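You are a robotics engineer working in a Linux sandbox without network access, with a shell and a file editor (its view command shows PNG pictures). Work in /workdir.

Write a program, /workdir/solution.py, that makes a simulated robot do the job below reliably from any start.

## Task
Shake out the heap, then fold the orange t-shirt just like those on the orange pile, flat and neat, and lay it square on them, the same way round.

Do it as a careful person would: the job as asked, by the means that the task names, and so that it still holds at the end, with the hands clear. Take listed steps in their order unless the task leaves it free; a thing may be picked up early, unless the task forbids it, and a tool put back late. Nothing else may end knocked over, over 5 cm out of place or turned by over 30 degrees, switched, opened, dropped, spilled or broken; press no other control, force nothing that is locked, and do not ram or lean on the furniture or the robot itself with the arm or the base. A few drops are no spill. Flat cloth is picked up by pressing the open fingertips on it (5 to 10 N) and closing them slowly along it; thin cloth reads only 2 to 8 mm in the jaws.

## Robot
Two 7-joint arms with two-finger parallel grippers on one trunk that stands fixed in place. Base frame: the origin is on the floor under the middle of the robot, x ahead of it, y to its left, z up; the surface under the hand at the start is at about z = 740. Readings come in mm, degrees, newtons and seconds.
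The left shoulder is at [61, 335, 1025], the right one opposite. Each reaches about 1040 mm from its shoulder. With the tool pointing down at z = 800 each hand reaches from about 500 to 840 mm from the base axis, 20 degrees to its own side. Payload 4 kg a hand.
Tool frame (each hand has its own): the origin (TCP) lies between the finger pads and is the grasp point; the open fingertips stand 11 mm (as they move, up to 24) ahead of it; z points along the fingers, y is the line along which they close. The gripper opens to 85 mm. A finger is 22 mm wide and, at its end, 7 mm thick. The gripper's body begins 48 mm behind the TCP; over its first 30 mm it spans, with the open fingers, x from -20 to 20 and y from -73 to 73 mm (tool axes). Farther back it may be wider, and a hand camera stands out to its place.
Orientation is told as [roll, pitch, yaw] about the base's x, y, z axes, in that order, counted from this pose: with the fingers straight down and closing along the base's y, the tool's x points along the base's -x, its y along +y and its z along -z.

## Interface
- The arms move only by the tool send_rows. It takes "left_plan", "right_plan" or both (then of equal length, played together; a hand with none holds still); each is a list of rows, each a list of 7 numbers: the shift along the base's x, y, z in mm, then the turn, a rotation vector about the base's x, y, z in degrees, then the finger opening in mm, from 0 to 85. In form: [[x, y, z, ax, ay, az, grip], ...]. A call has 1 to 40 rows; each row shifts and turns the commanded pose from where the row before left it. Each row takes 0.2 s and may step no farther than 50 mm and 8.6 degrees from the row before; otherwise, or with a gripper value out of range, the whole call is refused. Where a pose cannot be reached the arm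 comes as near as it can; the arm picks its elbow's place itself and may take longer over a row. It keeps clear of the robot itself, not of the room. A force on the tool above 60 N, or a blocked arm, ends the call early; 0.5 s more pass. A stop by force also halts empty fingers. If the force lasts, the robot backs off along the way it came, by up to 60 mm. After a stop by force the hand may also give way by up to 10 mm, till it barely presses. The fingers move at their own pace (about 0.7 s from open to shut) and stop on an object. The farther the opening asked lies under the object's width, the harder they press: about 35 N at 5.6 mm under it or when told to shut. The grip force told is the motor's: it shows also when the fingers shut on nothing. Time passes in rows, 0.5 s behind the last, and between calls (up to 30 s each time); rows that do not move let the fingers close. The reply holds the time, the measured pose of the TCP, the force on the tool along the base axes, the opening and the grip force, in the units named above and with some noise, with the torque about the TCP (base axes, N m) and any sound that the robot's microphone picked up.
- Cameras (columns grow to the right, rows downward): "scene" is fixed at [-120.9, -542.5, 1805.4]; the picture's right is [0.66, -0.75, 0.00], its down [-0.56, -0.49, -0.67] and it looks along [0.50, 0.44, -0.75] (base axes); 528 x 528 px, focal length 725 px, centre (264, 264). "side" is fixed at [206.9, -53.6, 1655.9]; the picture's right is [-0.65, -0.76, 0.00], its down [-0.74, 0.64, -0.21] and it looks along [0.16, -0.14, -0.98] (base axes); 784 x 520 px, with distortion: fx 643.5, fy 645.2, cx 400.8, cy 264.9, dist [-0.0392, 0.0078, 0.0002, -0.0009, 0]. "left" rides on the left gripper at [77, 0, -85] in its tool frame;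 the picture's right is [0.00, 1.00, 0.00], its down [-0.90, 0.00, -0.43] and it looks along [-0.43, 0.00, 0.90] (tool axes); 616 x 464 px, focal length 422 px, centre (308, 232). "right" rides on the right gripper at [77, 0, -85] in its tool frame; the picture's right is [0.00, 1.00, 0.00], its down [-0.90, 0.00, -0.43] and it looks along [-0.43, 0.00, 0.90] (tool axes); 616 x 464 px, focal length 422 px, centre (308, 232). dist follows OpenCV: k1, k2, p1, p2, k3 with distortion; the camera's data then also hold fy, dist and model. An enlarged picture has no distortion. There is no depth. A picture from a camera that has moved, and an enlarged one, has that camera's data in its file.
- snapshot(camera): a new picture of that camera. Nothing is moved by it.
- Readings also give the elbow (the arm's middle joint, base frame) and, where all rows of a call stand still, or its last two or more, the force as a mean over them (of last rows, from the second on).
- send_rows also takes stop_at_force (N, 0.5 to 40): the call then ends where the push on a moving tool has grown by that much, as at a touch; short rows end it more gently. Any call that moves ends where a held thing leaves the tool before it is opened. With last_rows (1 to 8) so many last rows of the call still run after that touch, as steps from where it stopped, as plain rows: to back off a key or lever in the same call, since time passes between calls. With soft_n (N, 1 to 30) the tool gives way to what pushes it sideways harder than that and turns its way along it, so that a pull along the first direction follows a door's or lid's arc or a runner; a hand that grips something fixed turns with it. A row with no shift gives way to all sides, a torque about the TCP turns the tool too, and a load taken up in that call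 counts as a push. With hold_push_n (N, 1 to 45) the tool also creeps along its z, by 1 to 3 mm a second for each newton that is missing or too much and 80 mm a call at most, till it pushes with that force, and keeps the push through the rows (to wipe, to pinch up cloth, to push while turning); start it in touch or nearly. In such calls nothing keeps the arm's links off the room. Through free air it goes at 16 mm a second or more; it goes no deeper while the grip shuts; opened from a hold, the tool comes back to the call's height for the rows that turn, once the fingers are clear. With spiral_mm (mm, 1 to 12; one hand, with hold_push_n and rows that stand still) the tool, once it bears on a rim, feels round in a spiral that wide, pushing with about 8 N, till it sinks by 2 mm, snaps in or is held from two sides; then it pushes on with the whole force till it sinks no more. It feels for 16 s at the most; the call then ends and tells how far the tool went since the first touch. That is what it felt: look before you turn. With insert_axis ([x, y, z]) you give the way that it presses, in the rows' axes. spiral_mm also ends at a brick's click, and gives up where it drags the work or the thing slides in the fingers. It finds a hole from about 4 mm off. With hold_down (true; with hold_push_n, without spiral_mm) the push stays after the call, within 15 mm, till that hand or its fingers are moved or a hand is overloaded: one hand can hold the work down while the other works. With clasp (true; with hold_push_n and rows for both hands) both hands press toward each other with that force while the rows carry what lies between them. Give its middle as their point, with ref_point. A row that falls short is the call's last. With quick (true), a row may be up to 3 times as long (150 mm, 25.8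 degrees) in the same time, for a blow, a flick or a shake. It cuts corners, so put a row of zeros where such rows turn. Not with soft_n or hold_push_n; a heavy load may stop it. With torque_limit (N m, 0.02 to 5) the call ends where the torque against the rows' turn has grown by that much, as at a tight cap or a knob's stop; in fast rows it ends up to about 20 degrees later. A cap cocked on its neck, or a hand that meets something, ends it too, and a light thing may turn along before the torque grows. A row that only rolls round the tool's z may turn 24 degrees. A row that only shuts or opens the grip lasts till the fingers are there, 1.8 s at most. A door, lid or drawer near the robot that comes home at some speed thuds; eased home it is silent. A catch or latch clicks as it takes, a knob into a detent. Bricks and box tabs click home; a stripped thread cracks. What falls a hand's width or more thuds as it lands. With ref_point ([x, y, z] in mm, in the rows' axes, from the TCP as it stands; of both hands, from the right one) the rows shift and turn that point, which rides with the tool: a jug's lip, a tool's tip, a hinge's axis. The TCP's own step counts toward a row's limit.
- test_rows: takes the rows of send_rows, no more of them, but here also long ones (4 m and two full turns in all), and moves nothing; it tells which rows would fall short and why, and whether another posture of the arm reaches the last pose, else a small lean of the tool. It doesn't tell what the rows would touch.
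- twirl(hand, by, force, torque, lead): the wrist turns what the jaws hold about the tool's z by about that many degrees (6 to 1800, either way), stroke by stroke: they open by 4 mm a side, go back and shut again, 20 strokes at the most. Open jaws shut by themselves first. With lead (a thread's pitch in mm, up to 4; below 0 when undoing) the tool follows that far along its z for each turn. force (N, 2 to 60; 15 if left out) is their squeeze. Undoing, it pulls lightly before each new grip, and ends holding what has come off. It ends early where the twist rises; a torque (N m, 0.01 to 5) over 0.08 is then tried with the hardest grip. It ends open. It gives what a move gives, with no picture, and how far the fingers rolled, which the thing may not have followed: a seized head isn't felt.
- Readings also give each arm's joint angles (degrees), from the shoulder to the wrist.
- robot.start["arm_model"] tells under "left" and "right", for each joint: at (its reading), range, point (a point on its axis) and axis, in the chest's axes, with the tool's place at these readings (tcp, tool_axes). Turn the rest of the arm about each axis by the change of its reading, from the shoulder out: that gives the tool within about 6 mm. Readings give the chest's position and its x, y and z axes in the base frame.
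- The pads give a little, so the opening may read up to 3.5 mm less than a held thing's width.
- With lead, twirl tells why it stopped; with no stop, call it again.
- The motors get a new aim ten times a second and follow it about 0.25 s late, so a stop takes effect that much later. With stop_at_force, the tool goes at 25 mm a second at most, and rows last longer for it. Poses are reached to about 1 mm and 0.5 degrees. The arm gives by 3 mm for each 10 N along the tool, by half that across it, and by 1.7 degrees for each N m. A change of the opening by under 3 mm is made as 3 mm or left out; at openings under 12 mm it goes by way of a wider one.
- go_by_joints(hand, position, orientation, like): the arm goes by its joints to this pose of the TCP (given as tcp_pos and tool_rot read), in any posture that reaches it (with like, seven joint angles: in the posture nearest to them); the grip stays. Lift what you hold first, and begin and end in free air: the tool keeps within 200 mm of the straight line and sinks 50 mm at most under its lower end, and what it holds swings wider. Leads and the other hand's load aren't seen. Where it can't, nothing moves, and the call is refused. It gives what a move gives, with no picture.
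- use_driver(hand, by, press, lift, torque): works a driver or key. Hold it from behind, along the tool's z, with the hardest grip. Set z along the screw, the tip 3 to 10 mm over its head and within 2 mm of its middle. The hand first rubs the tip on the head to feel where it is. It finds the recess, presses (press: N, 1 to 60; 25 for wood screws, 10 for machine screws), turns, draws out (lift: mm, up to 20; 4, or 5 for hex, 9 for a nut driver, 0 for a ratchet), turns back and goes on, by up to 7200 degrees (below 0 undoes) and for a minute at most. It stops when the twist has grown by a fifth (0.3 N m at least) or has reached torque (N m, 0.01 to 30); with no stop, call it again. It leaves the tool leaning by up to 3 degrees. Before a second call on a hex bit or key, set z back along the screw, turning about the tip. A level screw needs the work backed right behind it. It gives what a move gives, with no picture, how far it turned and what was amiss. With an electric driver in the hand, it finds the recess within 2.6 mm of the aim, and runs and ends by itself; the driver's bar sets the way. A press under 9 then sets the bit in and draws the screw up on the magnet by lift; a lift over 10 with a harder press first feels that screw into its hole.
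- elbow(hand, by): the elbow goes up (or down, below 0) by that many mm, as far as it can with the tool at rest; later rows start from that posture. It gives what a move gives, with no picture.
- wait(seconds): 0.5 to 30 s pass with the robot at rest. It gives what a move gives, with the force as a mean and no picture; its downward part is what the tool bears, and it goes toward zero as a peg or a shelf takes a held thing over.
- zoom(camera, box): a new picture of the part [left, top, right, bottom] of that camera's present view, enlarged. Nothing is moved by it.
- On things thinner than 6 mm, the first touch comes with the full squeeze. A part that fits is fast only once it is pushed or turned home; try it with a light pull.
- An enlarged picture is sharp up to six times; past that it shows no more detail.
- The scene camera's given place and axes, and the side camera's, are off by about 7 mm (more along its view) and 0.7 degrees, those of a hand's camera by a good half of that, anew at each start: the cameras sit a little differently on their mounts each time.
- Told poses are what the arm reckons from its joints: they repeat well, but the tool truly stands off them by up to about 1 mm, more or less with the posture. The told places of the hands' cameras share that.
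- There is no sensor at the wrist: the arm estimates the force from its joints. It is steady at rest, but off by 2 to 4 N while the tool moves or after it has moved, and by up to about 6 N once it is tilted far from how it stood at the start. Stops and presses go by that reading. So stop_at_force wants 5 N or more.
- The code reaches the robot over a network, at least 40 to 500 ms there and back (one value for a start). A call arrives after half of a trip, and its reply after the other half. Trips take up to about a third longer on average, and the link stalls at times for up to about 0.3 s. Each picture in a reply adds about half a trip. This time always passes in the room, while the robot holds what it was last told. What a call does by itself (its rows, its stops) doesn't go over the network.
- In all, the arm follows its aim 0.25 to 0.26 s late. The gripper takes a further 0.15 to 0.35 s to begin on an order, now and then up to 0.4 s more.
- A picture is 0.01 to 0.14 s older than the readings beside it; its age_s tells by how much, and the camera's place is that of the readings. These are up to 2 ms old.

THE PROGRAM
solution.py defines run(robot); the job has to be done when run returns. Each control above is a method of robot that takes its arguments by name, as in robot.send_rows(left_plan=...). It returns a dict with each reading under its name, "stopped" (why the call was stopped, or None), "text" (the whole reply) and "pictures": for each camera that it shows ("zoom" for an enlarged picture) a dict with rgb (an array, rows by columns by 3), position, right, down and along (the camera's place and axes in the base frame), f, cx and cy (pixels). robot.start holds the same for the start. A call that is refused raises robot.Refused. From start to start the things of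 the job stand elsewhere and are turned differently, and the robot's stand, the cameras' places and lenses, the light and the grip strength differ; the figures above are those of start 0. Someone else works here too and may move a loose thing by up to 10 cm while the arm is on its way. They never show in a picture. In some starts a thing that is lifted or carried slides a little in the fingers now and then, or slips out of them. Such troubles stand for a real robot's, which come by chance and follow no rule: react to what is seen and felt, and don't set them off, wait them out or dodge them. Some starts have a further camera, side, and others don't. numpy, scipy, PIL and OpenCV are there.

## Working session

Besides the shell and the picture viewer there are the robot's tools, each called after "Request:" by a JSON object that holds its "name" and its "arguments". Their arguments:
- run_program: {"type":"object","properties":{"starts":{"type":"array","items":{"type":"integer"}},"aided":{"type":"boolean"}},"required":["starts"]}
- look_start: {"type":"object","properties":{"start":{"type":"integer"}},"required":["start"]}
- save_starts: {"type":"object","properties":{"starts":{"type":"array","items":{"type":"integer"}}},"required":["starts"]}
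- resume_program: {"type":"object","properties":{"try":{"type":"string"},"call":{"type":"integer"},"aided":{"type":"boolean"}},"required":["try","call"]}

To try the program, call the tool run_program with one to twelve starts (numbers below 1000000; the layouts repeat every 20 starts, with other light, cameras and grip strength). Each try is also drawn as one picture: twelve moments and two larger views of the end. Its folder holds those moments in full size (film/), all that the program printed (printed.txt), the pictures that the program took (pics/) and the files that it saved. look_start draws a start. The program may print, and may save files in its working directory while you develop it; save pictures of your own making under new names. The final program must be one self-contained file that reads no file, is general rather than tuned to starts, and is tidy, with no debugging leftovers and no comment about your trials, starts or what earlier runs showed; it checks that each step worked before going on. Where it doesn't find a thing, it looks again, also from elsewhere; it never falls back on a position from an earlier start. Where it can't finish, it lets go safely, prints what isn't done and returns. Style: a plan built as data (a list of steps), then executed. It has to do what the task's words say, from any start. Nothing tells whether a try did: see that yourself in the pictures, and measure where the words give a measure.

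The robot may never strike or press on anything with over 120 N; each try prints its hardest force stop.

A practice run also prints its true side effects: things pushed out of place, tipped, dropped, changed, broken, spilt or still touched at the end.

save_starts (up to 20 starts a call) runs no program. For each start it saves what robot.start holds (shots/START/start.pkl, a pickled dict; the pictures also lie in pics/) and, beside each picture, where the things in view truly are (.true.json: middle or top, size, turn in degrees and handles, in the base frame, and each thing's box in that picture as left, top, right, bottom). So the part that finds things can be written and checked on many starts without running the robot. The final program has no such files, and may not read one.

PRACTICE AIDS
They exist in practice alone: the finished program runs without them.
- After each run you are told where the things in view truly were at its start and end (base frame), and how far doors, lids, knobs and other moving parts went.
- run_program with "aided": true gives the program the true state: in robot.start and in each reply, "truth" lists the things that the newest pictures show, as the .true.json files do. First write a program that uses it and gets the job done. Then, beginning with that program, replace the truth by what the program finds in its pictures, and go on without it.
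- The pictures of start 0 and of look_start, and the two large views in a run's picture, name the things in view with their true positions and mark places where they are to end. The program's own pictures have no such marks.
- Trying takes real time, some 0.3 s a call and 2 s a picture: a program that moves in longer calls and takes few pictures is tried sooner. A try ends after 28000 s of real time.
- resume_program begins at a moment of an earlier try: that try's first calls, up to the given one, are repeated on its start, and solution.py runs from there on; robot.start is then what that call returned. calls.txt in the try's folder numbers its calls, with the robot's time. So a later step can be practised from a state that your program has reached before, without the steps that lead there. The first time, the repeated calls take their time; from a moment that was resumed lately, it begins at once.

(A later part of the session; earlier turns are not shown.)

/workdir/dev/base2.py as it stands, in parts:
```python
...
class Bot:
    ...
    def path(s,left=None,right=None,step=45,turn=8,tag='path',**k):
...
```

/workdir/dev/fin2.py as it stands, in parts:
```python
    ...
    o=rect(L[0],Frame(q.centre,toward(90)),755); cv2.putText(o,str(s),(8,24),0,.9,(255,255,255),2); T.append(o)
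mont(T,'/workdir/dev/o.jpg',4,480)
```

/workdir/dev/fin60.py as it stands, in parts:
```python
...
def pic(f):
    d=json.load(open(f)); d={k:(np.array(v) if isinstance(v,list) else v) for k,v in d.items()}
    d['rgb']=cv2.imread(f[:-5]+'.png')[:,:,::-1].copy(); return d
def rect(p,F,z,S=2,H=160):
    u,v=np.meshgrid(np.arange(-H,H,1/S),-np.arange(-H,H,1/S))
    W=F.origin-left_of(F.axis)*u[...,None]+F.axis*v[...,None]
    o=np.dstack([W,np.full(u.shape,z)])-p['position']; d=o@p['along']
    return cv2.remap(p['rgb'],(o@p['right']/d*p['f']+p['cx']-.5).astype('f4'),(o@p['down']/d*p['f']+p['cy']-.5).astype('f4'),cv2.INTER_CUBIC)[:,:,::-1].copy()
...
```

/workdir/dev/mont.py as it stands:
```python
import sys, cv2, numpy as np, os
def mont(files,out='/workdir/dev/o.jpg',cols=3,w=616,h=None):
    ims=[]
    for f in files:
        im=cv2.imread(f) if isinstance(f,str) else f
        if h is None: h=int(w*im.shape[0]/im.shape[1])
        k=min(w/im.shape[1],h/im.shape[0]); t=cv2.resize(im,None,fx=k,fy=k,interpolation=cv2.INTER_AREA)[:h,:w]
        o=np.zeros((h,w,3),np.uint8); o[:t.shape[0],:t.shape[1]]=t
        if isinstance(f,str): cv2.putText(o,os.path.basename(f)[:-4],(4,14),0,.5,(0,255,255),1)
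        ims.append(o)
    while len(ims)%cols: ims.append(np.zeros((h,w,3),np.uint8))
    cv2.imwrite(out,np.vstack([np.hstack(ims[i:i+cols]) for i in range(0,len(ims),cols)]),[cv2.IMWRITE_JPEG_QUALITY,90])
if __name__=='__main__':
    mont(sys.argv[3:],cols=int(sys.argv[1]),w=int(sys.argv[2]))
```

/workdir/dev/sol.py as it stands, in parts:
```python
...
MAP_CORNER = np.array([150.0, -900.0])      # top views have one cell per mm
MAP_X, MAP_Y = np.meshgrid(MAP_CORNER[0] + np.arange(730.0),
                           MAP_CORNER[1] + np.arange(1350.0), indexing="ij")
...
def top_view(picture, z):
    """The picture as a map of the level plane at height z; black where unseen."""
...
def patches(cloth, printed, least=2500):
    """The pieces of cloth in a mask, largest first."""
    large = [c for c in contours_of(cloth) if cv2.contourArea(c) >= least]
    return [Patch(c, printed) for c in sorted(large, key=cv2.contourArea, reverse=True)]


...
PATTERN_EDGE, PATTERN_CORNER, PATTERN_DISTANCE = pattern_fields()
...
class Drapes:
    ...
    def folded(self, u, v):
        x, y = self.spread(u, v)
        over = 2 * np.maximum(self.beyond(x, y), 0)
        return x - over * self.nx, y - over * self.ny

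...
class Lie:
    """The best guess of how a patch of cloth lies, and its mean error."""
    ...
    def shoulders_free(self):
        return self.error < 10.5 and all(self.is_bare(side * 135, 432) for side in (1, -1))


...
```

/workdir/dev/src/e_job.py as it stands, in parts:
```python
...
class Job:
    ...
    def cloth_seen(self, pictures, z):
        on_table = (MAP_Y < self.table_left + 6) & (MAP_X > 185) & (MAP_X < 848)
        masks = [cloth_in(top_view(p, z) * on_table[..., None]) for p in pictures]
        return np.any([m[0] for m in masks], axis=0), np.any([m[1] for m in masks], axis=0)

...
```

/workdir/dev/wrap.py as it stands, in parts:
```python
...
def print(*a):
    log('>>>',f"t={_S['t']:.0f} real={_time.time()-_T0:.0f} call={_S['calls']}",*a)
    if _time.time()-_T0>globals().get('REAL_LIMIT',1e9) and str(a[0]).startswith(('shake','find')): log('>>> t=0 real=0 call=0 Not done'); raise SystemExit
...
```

View /workdir/dev/o1.jpg

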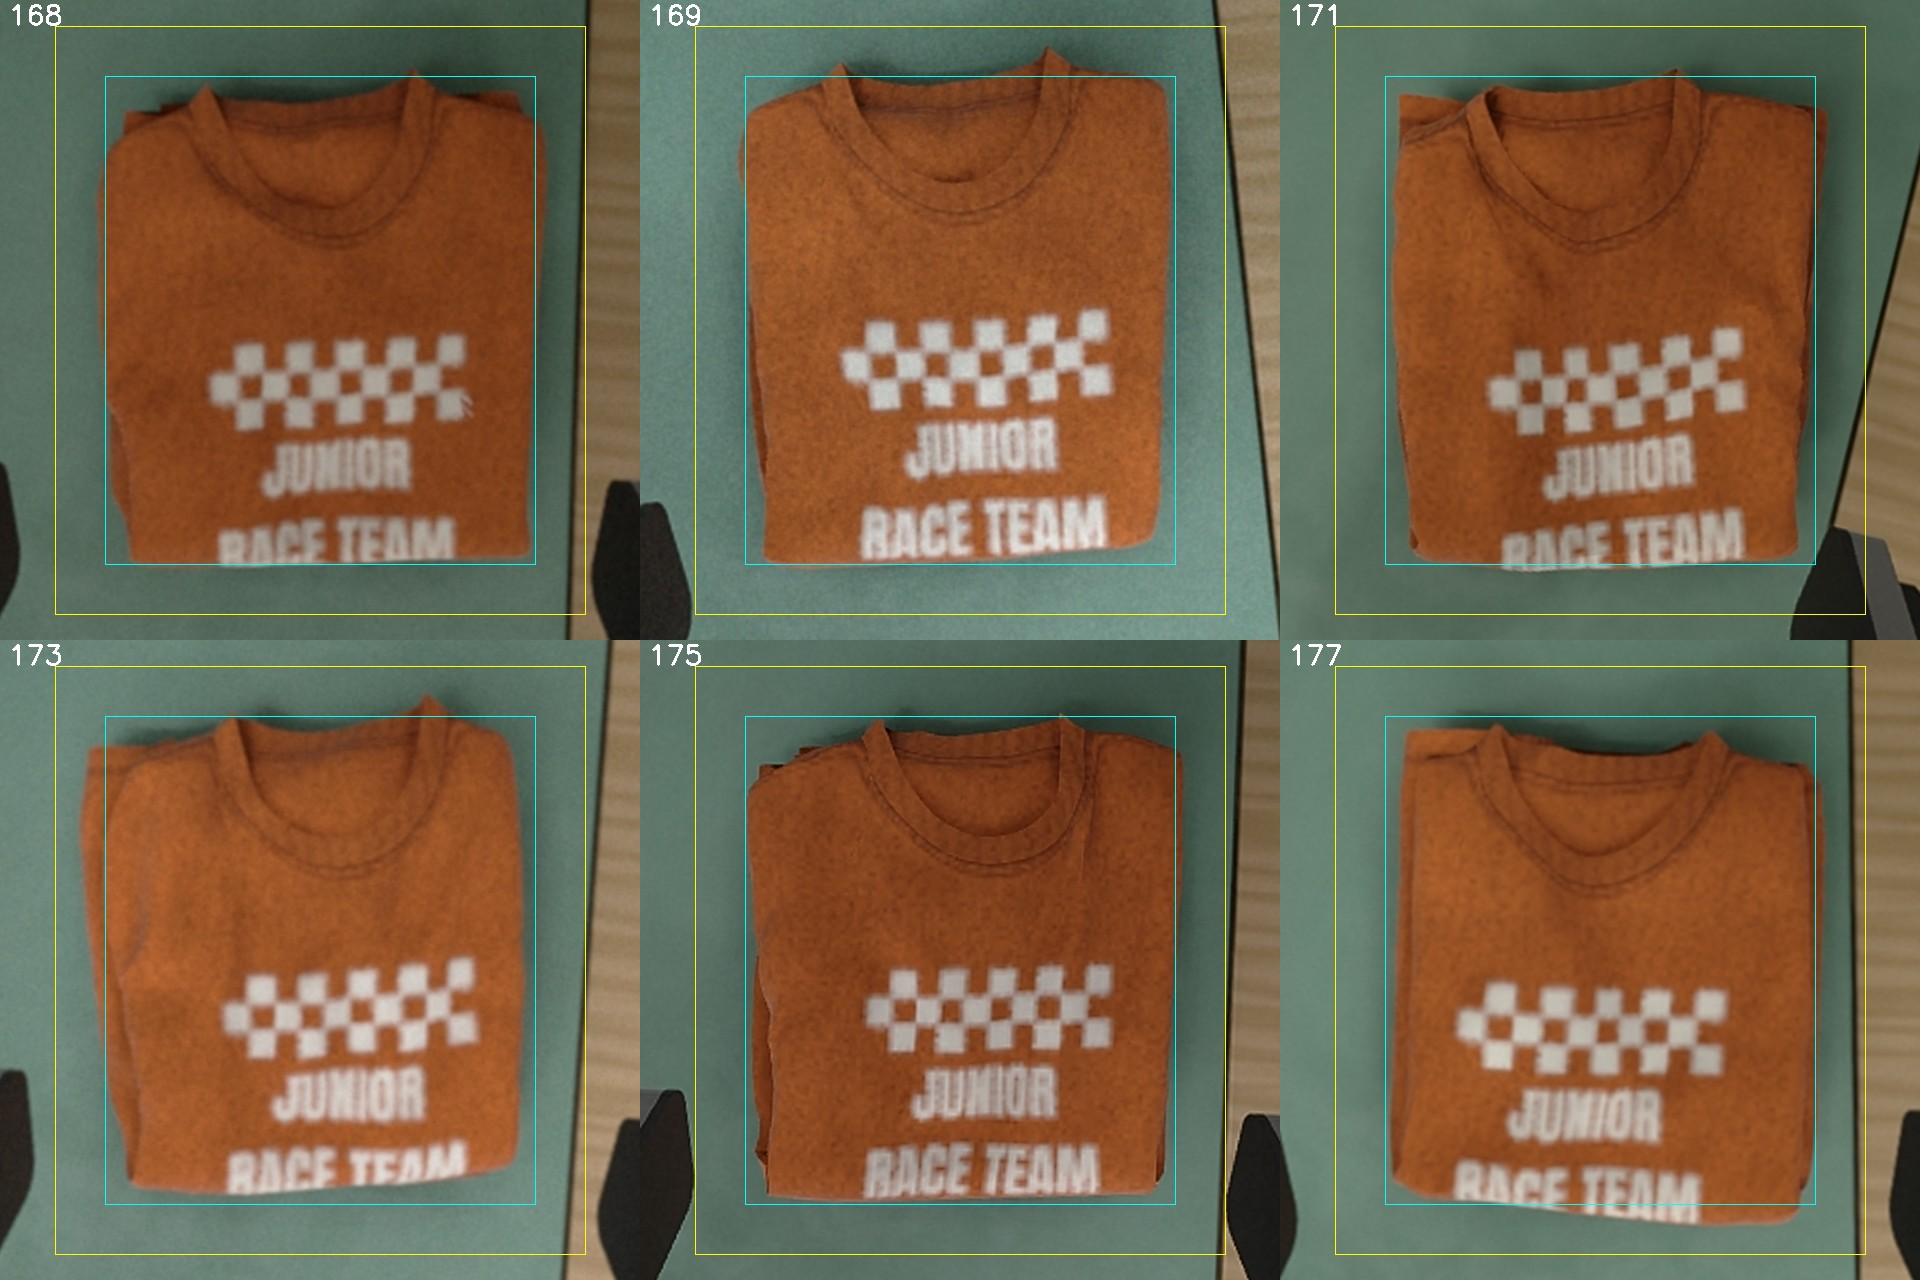

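View /workdir/dev/o2.jpg

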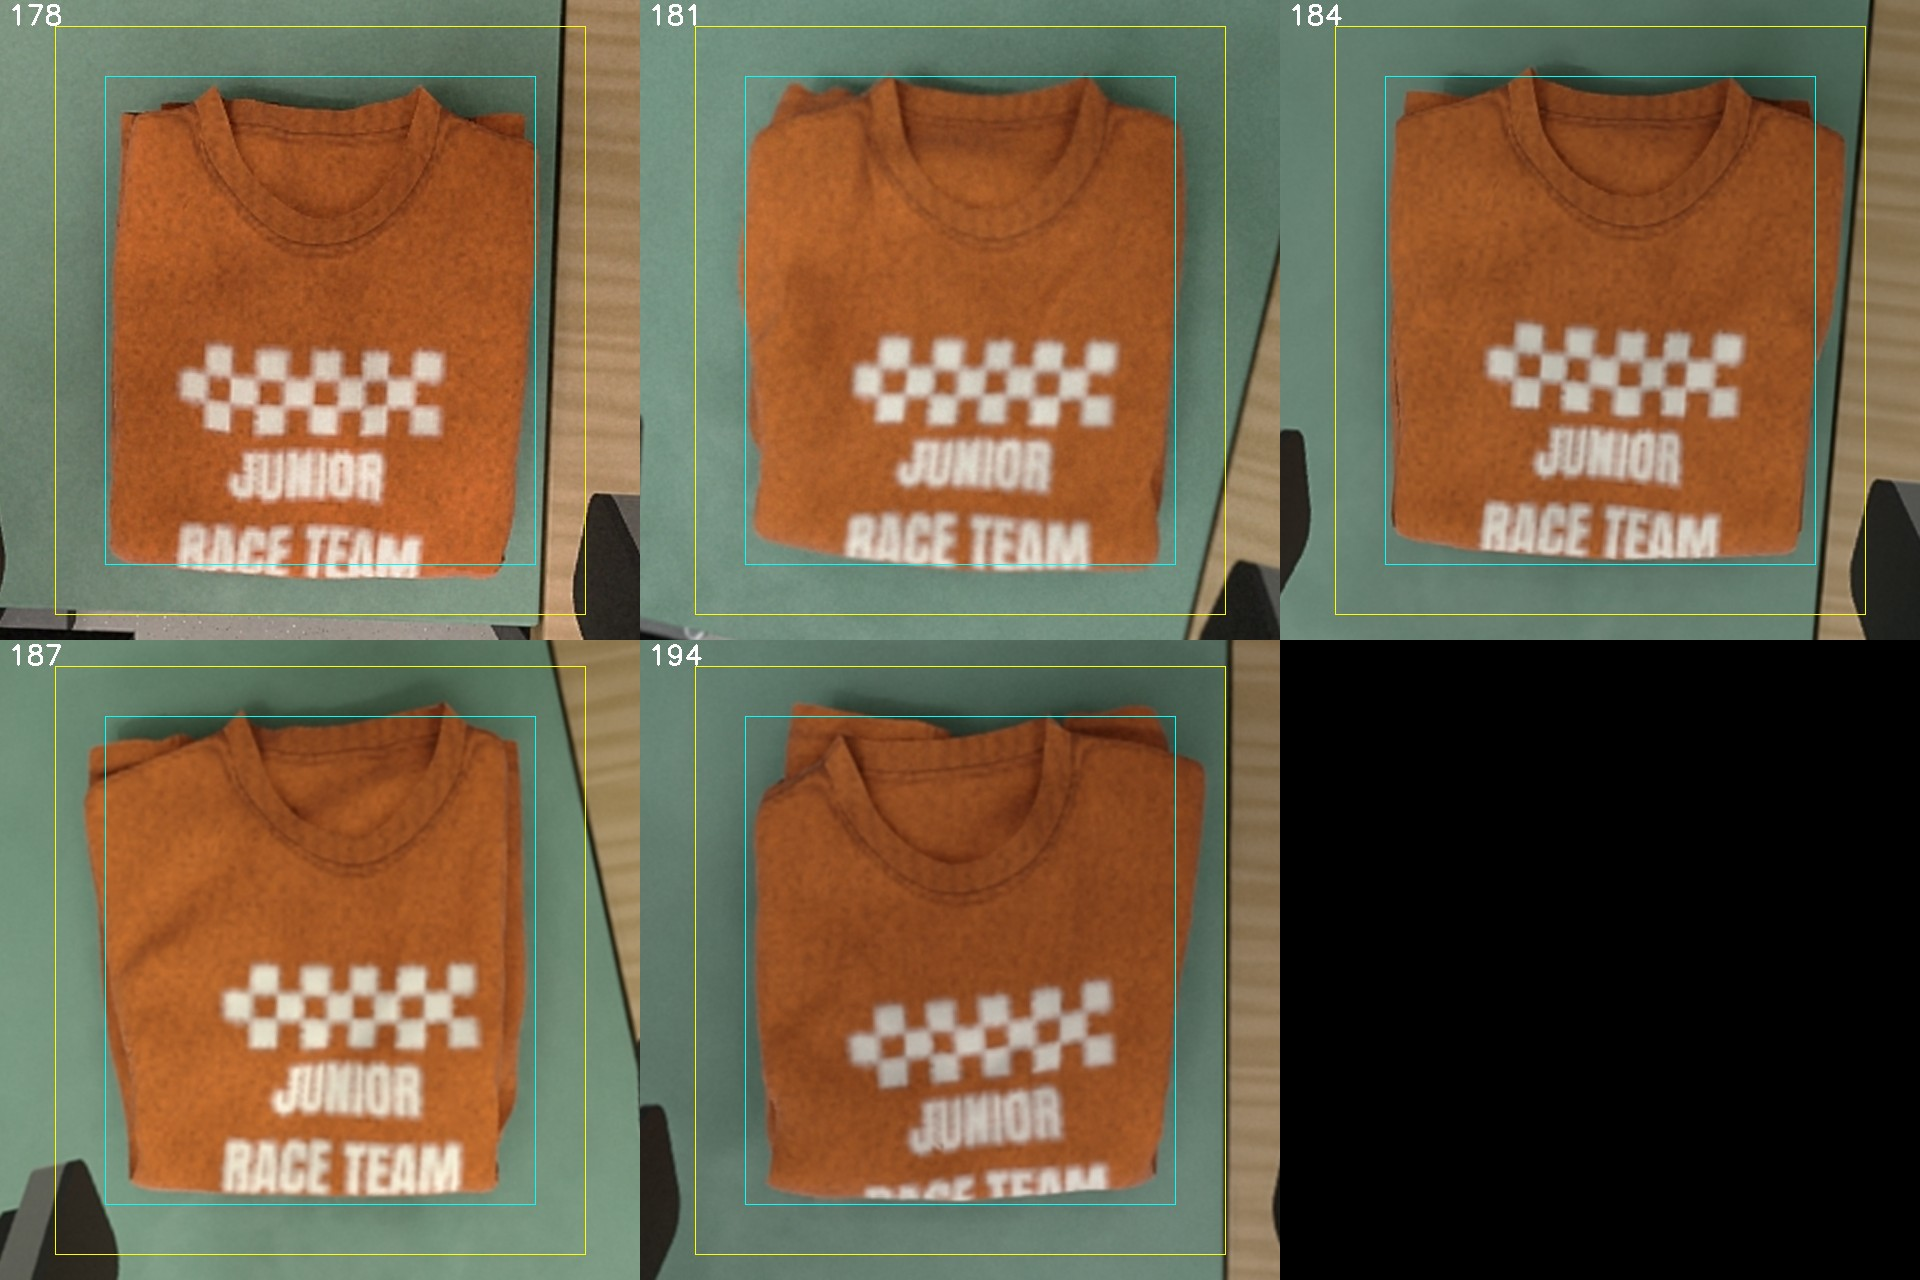

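```bash
cd /workdir && cat > dev/fin5.py <<'EOF'
exec(open('/workdir/dev/fin60.py').read().split('T=[]')[0])
s=int(sys.argv[1]); a,b=int(sys.argv[2]),int(sys.argv[3])
key=lambda f:int(re.search(r'/(\d+)_',f.split('pics')[1])[1])
fs=[f for f in sorted(glob.glob(f'/workdir/runs/060_start{s}/pics/*_left.json'),key=key) if key(f)>0]
print(len(fs))
pairs=[fs[i:i+2] for i in range(0,len(fs),2)]
from multiprocessing import Pool
def one(i):
    P=[pic(f) for f in pairs[i]]
    J=Job.__new__(Job); J.table_left=P[0]['position'][1]+260
    c,p=J.cloth_seen(P,746); Q=patches(c&(MAP_Y>J.table_left-610),p,8000)
    o=np.ascontiguousarray(top_view(P[0],746).clip(0,255).astype('u1')[:,:,::-1]); txt=str(i)
    px=lambda p:(int(p[1]-MAP_CORNER[1]),int(p[0]-MAP_CORNER[0]))
    if Q:
        L=Lie(Q[0]); txt+=' %.1f %s'%(L.error,'Y' if L.shoulders_free() else '')
        cv2.polylines(o,[np.array([px(p) for p in Q[0].outline])],True,(255,0,0),2)
        if L.error<14: cv2.polylines(o,[np.array([px(p) for p in np.vstack(L.drape.folded(*PATTERN_EDGE.T)).T])],True,(255,255,255),2)
    yc=J.table_left-300
    o=np.ascontiguousarray(o[30:670,px((0,yc-320))[0]:px((0,yc+320))[0]][::-1,::-1])
    cv2.putText(o,txt,(8,630),0,1.8,(255,255,255),4); return o
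with Pool(8) as pl: T=pl.map(one,range(a,min(b,len(pairs))))
mont(T,'/workdir/dev/o.jpg',8,245)
EOF
OMP_NUM_THREADS=1 timeout 400 python3 dev/fin5.py 170 4 60
```

```text
188
```

View /workdir/dev/o.jpg

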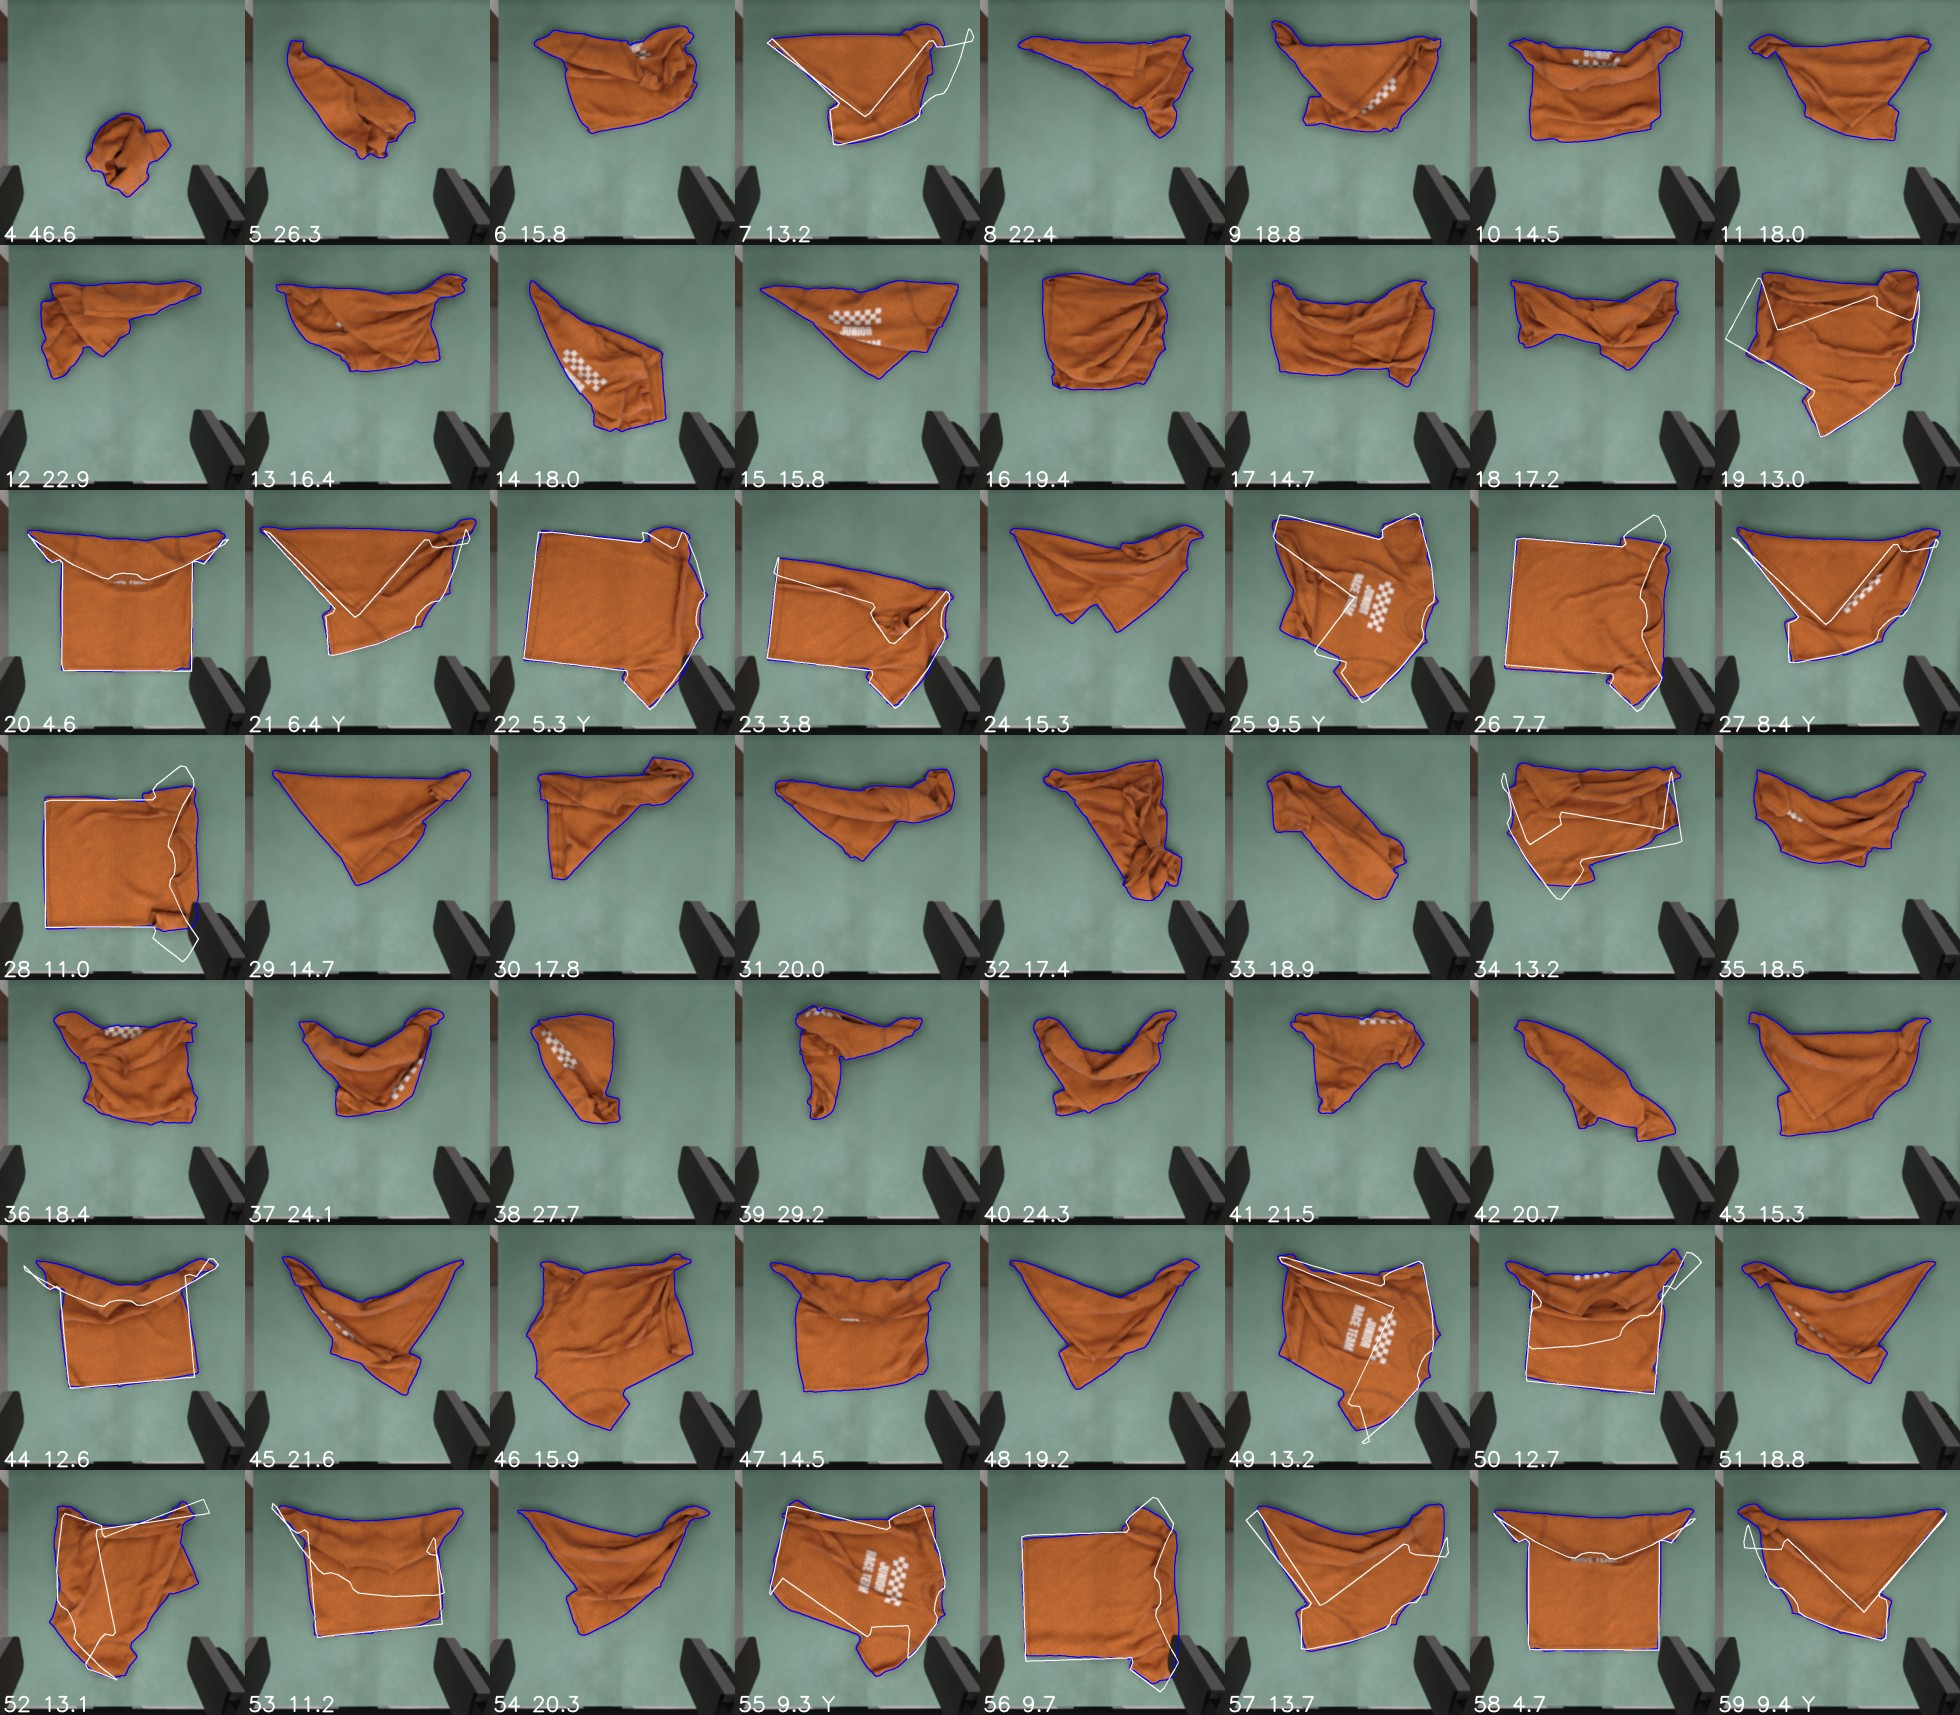

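```bash
cd /workdir && sed -n 40,100p runs/060_start170/calls.txt | cut -c1-260
```

```text
40 64.5 s send_rows
41 64.6 s snapshot
42 67.1 s send_rows
43 68.7 s send_rows
44 68.8 s snapshot
45 70.6 s send_rows
46 70.6 s snapshot
47 75.7 s send_rows
48 79.0 s send_rows
49 81.5 s send_rows
50 81.5 s snapshot
51 84.3 s send_rows
52 84.3 s snapshot
53 87.8 s send_rows
54 91.7 s send_rows
55 93.7 s send_rows
56 98.7 s send_rows
57 103.5 s send_rows
58 111.9 s send_rows
59 118.0 s send_rows
60 119.3 s send_rows
61 122.0 s send_rows
62 125.9 s send_rows
63 128.4 s send_rows
64 131.0 s send_rows
65 131.0 s snapshot
66 133.3 s send_rows
67 133.4 s snapshot
68 136.2 s send_rows
69 140.9 s send_rows
70 142.9 s send_rows
71 151.9 s send_rows
72 155.7 s send_rows
73 159.5 s send_rows
74 160.3 s send_rows
75 161.0 s send_rows
76 161.8 s send_rows
77 162.5 s send_rows
78 163.4 s send_rows
79 168.2 s send_rows
80 173.0 s send_rows
81 174.3 s send_rows
82 176.8 s send_rows
83 182.6 s send_rows
84 186.1 s go_by_joints
85 188.5 s send_rows
86 191.0 s send_rows
87 191.0 s snapshot
88 193.3 s send_rows
89 193.4 s snapshot
90 196.3 s send_rows
91 201.1 s send_rows
92 203.2 s send_rows
93 212.3 s send_rows
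94 217.0 s send_rows
95 221.6 s send_rows
96 222.5 s send_rows
97 223.2 s send_rows
98 224.0 s send_rows
99 224.7 s send_rows
100 225.5 s send_rows
```

```bash
cd /workdir && python3 - <<'EOF'
import glob,re,numpy as np
for r in ('059','060'):
  for d in sorted(glob.glob(f'runs/{r}_start*')):
    L=[l.split() for l in open(d+'/calls.txt') if re.match(r'\d+ [\d.]+ s',l)]
    t=np.array([float(l[1]) for l in L]); k=[l[3] for l in L]; dt=np.diff(np.r_[0,t])
    lat=np.median([x for x,n in zip(dt,k) if n=='snapshot'])
    one=[(n=='send_rows' and x<0.95+lat) for x,n in zip(dt,k)]
    runs=[len(m) for m in re.findall('1+',''.join('01'[int(o)] for o in one))]
    pr=open(d+'/printed.txt').read()
    print(d[5:],'lat %.2f'%lat,'shakes',pr.count('shake out:'),'ok',pr.count('shake out: done'),'steps median',np.median(runs) if runs else 0,runs[:45])
EOF
```

```text
059_start140 lat 0.30 shakes 21 ok 5 steps median 8.5 [10, 11, 11, 8, 7, 8, 8, 9, 9, 8, 23, 11, 6, 11, 6, 7, 19, 8]
059_start141 lat 0.40 shakes 22 ok 9 steps median 9.0 [9, 14, 12, 8, 19, 7, 12, 4, 6, 11, 7, 10, 9, 7, 9, 9, 9, 8, 9, 9, 15, 6, 2]
059_start142 lat 0.40 shakes 3 ok 1 steps median 5.0 [5, 4, 12]
059_start143 lat 0.20 shakes 12 ok 4 steps median 8.0 [9, 7, 6, 1, 8, 9, 10, 7, 1, 10, 9, 6, 13]
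059_start144 lat 0.10 shakes 22 ok 5 steps median 8.0 [10, 10, 8, 7, 8, 7, 8, 7, 10, 6, 9, 6, 5, 11, 2, 2, 9, 9, 9, 1, 6, 8, 8]
059_start145 lat 0.10 shakes 3 ok 1 steps median 12.0 [3, 21]
059_start146 lat 0.00 shakes 3 ok 1 steps median 8.5 [10, 7]
059_start147 lat 0.20 shakes 17 ok 6 steps median 8.5 [7, 9, 8, 8, 10, 12, 6, 17, 8, 12, 2, 7, 8, 10, 9, 12]
059_start152 lat 0.10 shakes 18 ok 3 steps median 3.0 [7, 7, 5, 4, 3, 3, 5, 3, 3, 1, 6, 7, 3, 3, 3, 3, 3, 4]
059_start154 lat 0.20 shakes 9 ok 2 steps median 8.0 [8, 10, 8, 8, 8, 7, 8, 9]
059_start156 lat 0.20 shakes 4 ok 1 steps median 9.0 [9, 16, 8]
059_start159 lat 0.10 shakes 30 ok 10 steps median 9.0 [19, 6, 13, 13, 6, 9, 9, 10, 8, 9, 9, 10, 8, 24, 10, 9, 6, 8, 7, 26, 8, 1, 11, 10, 8, 10, 8, 7, 8]
060_start168 lat 0.10 shakes 7 ok 2 steps median 7.5 [8, 7, 6, 7, 13, 12]
060_start169 lat 0.20 shakes 58 ok 20 steps median 8.0 [8, 9, 9, 6, 9, 9, 10, 7, 8, 5, 3, 8, 9, 6, 1, 9, 2, 8, 9, 8, 7, 10, 7, 9, 8, 10, 10, 9, 7, 9, 7, 7, 9, 8, 8, 7, 8, 7, 8, 8, 9, 8, 10, 7, 10]
060_start170 lat 0.00 shakes 76 ok 6 steps median 3.0 [5, 12, 3, 4, 5, 6, 4, 6, 6, 3, 5, 1, 1, 4, 5, 6, 3, 4, 3, 5, 3, 6, 3, 3, 2, 3, 3, 3, 3, 3, 2, 2, 2, 3, 1, 3, 3, 3, 3, 2, 3, 3, 4, 4, 3]
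060_start171 lat 0.30 shakes 3 ok 1 steps median 11.5 [14, 9]
060_start173 lat 0.30 shakes 7 ok 2 steps median 8.0 [12, 10, 1, 11, 7, 8, 8]
060_start175 lat 0.20 shakes 20 ok 5 steps median 8.0 [6, 7, 12, 14, 7, 6, 16, 6, 15, 8, 9, 9, 9, 1, 12, 7, 11, 8, 4, 2, 9]
060_start177 lat 0.40 shakes 5 ok 3 steps median 10.0 [10, 10, 7, 13]
060_start178 lat 0.10 shakes 12 ok 2 steps median 9.0 [8, 3, 1, 11, 9, 9, 8, 9, 9, 14, 10, 10, 1]
060_start181 lat 0.40 shakes 10 ok 3 steps median 8.0 [6, 10, 6, 8, 9, 9, 6, 12, 8]
060_start184 lat 0.20 shakes 7 ok 1 steps median 8.0 [9, 8, 8, 5, 18, 8]
060_start187 lat 0.40 shakes 11 ok 4 steps median 8.0 [2, 8, 8, 18, 1, 9, 10, 9, 9, 7, 8]
060_start194 lat 0.10 shakes 9 ok 4 steps median 7.0 [7, 7, 5, 1, 7, 11, 9, 9, 10]
```

```bash
cd /workdir && cmp solution.py runs/060_start168/solution.py && echo same; grep -c "slipped\|left the tool" runs/060_start*/printed.txt | grep -v ":0"; grep -c "shut on nothing" runs/060_start*/printed.txt | grep -v ":0"; python3 - <<'EOF'
import cv2,sys; sys.path.insert(0,'dev')
from mont import mont
T=[]
for s in (168,169,170,171,173,175,177,178,181,184,187,194):
    f=cv2.imread(f'runs/060_start{s}/film.png')
    im=(f[600:,40:600] if s==170 else f[600:,680:1240]).copy()
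    cv2.putText(im,str(s),(20,30),0,.9,(255,255,255),2); T.append(im)
mont(T,'dev/o.jpg',4,490)
EOF
```

```text
same
runs/060_start175/printed.txt:1
runs/060_start178/printed.txt:1
runs/060_start169/printed.txt:1
```

View /workdir/dev/o.jpg

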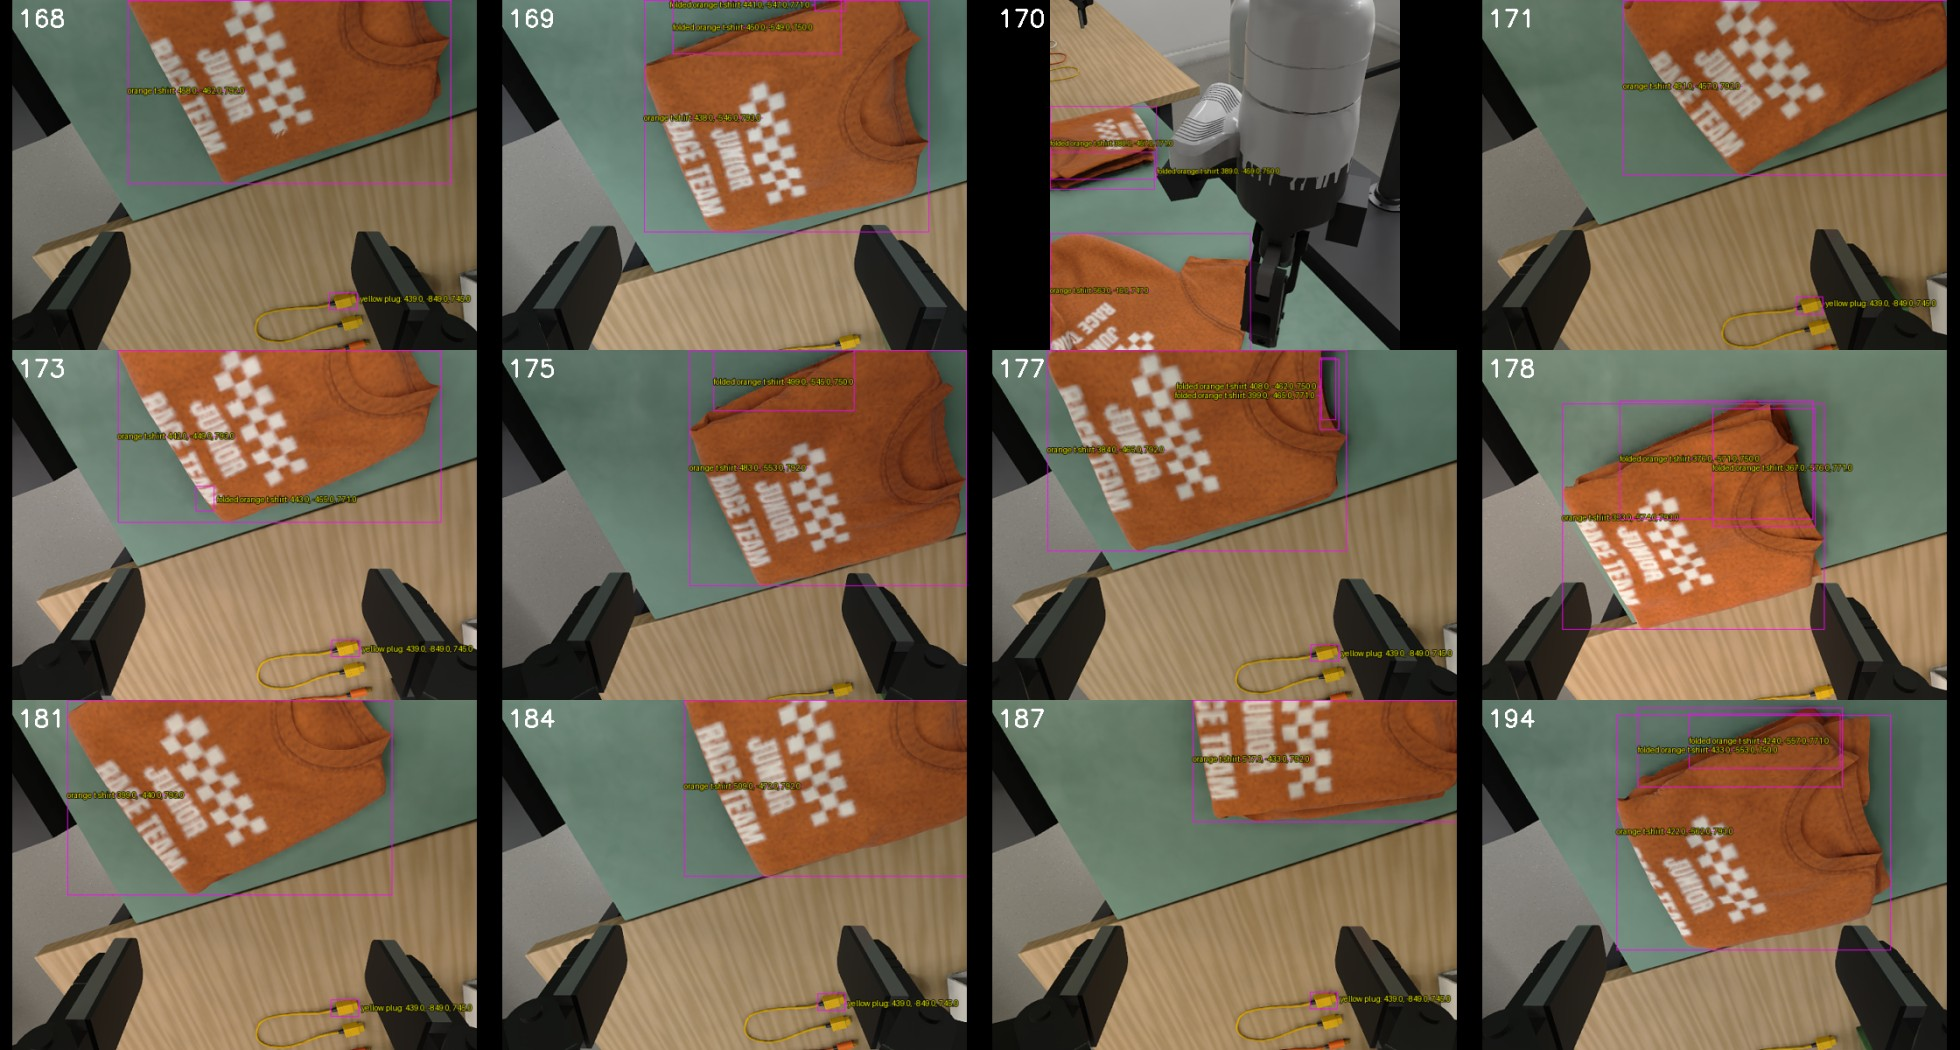

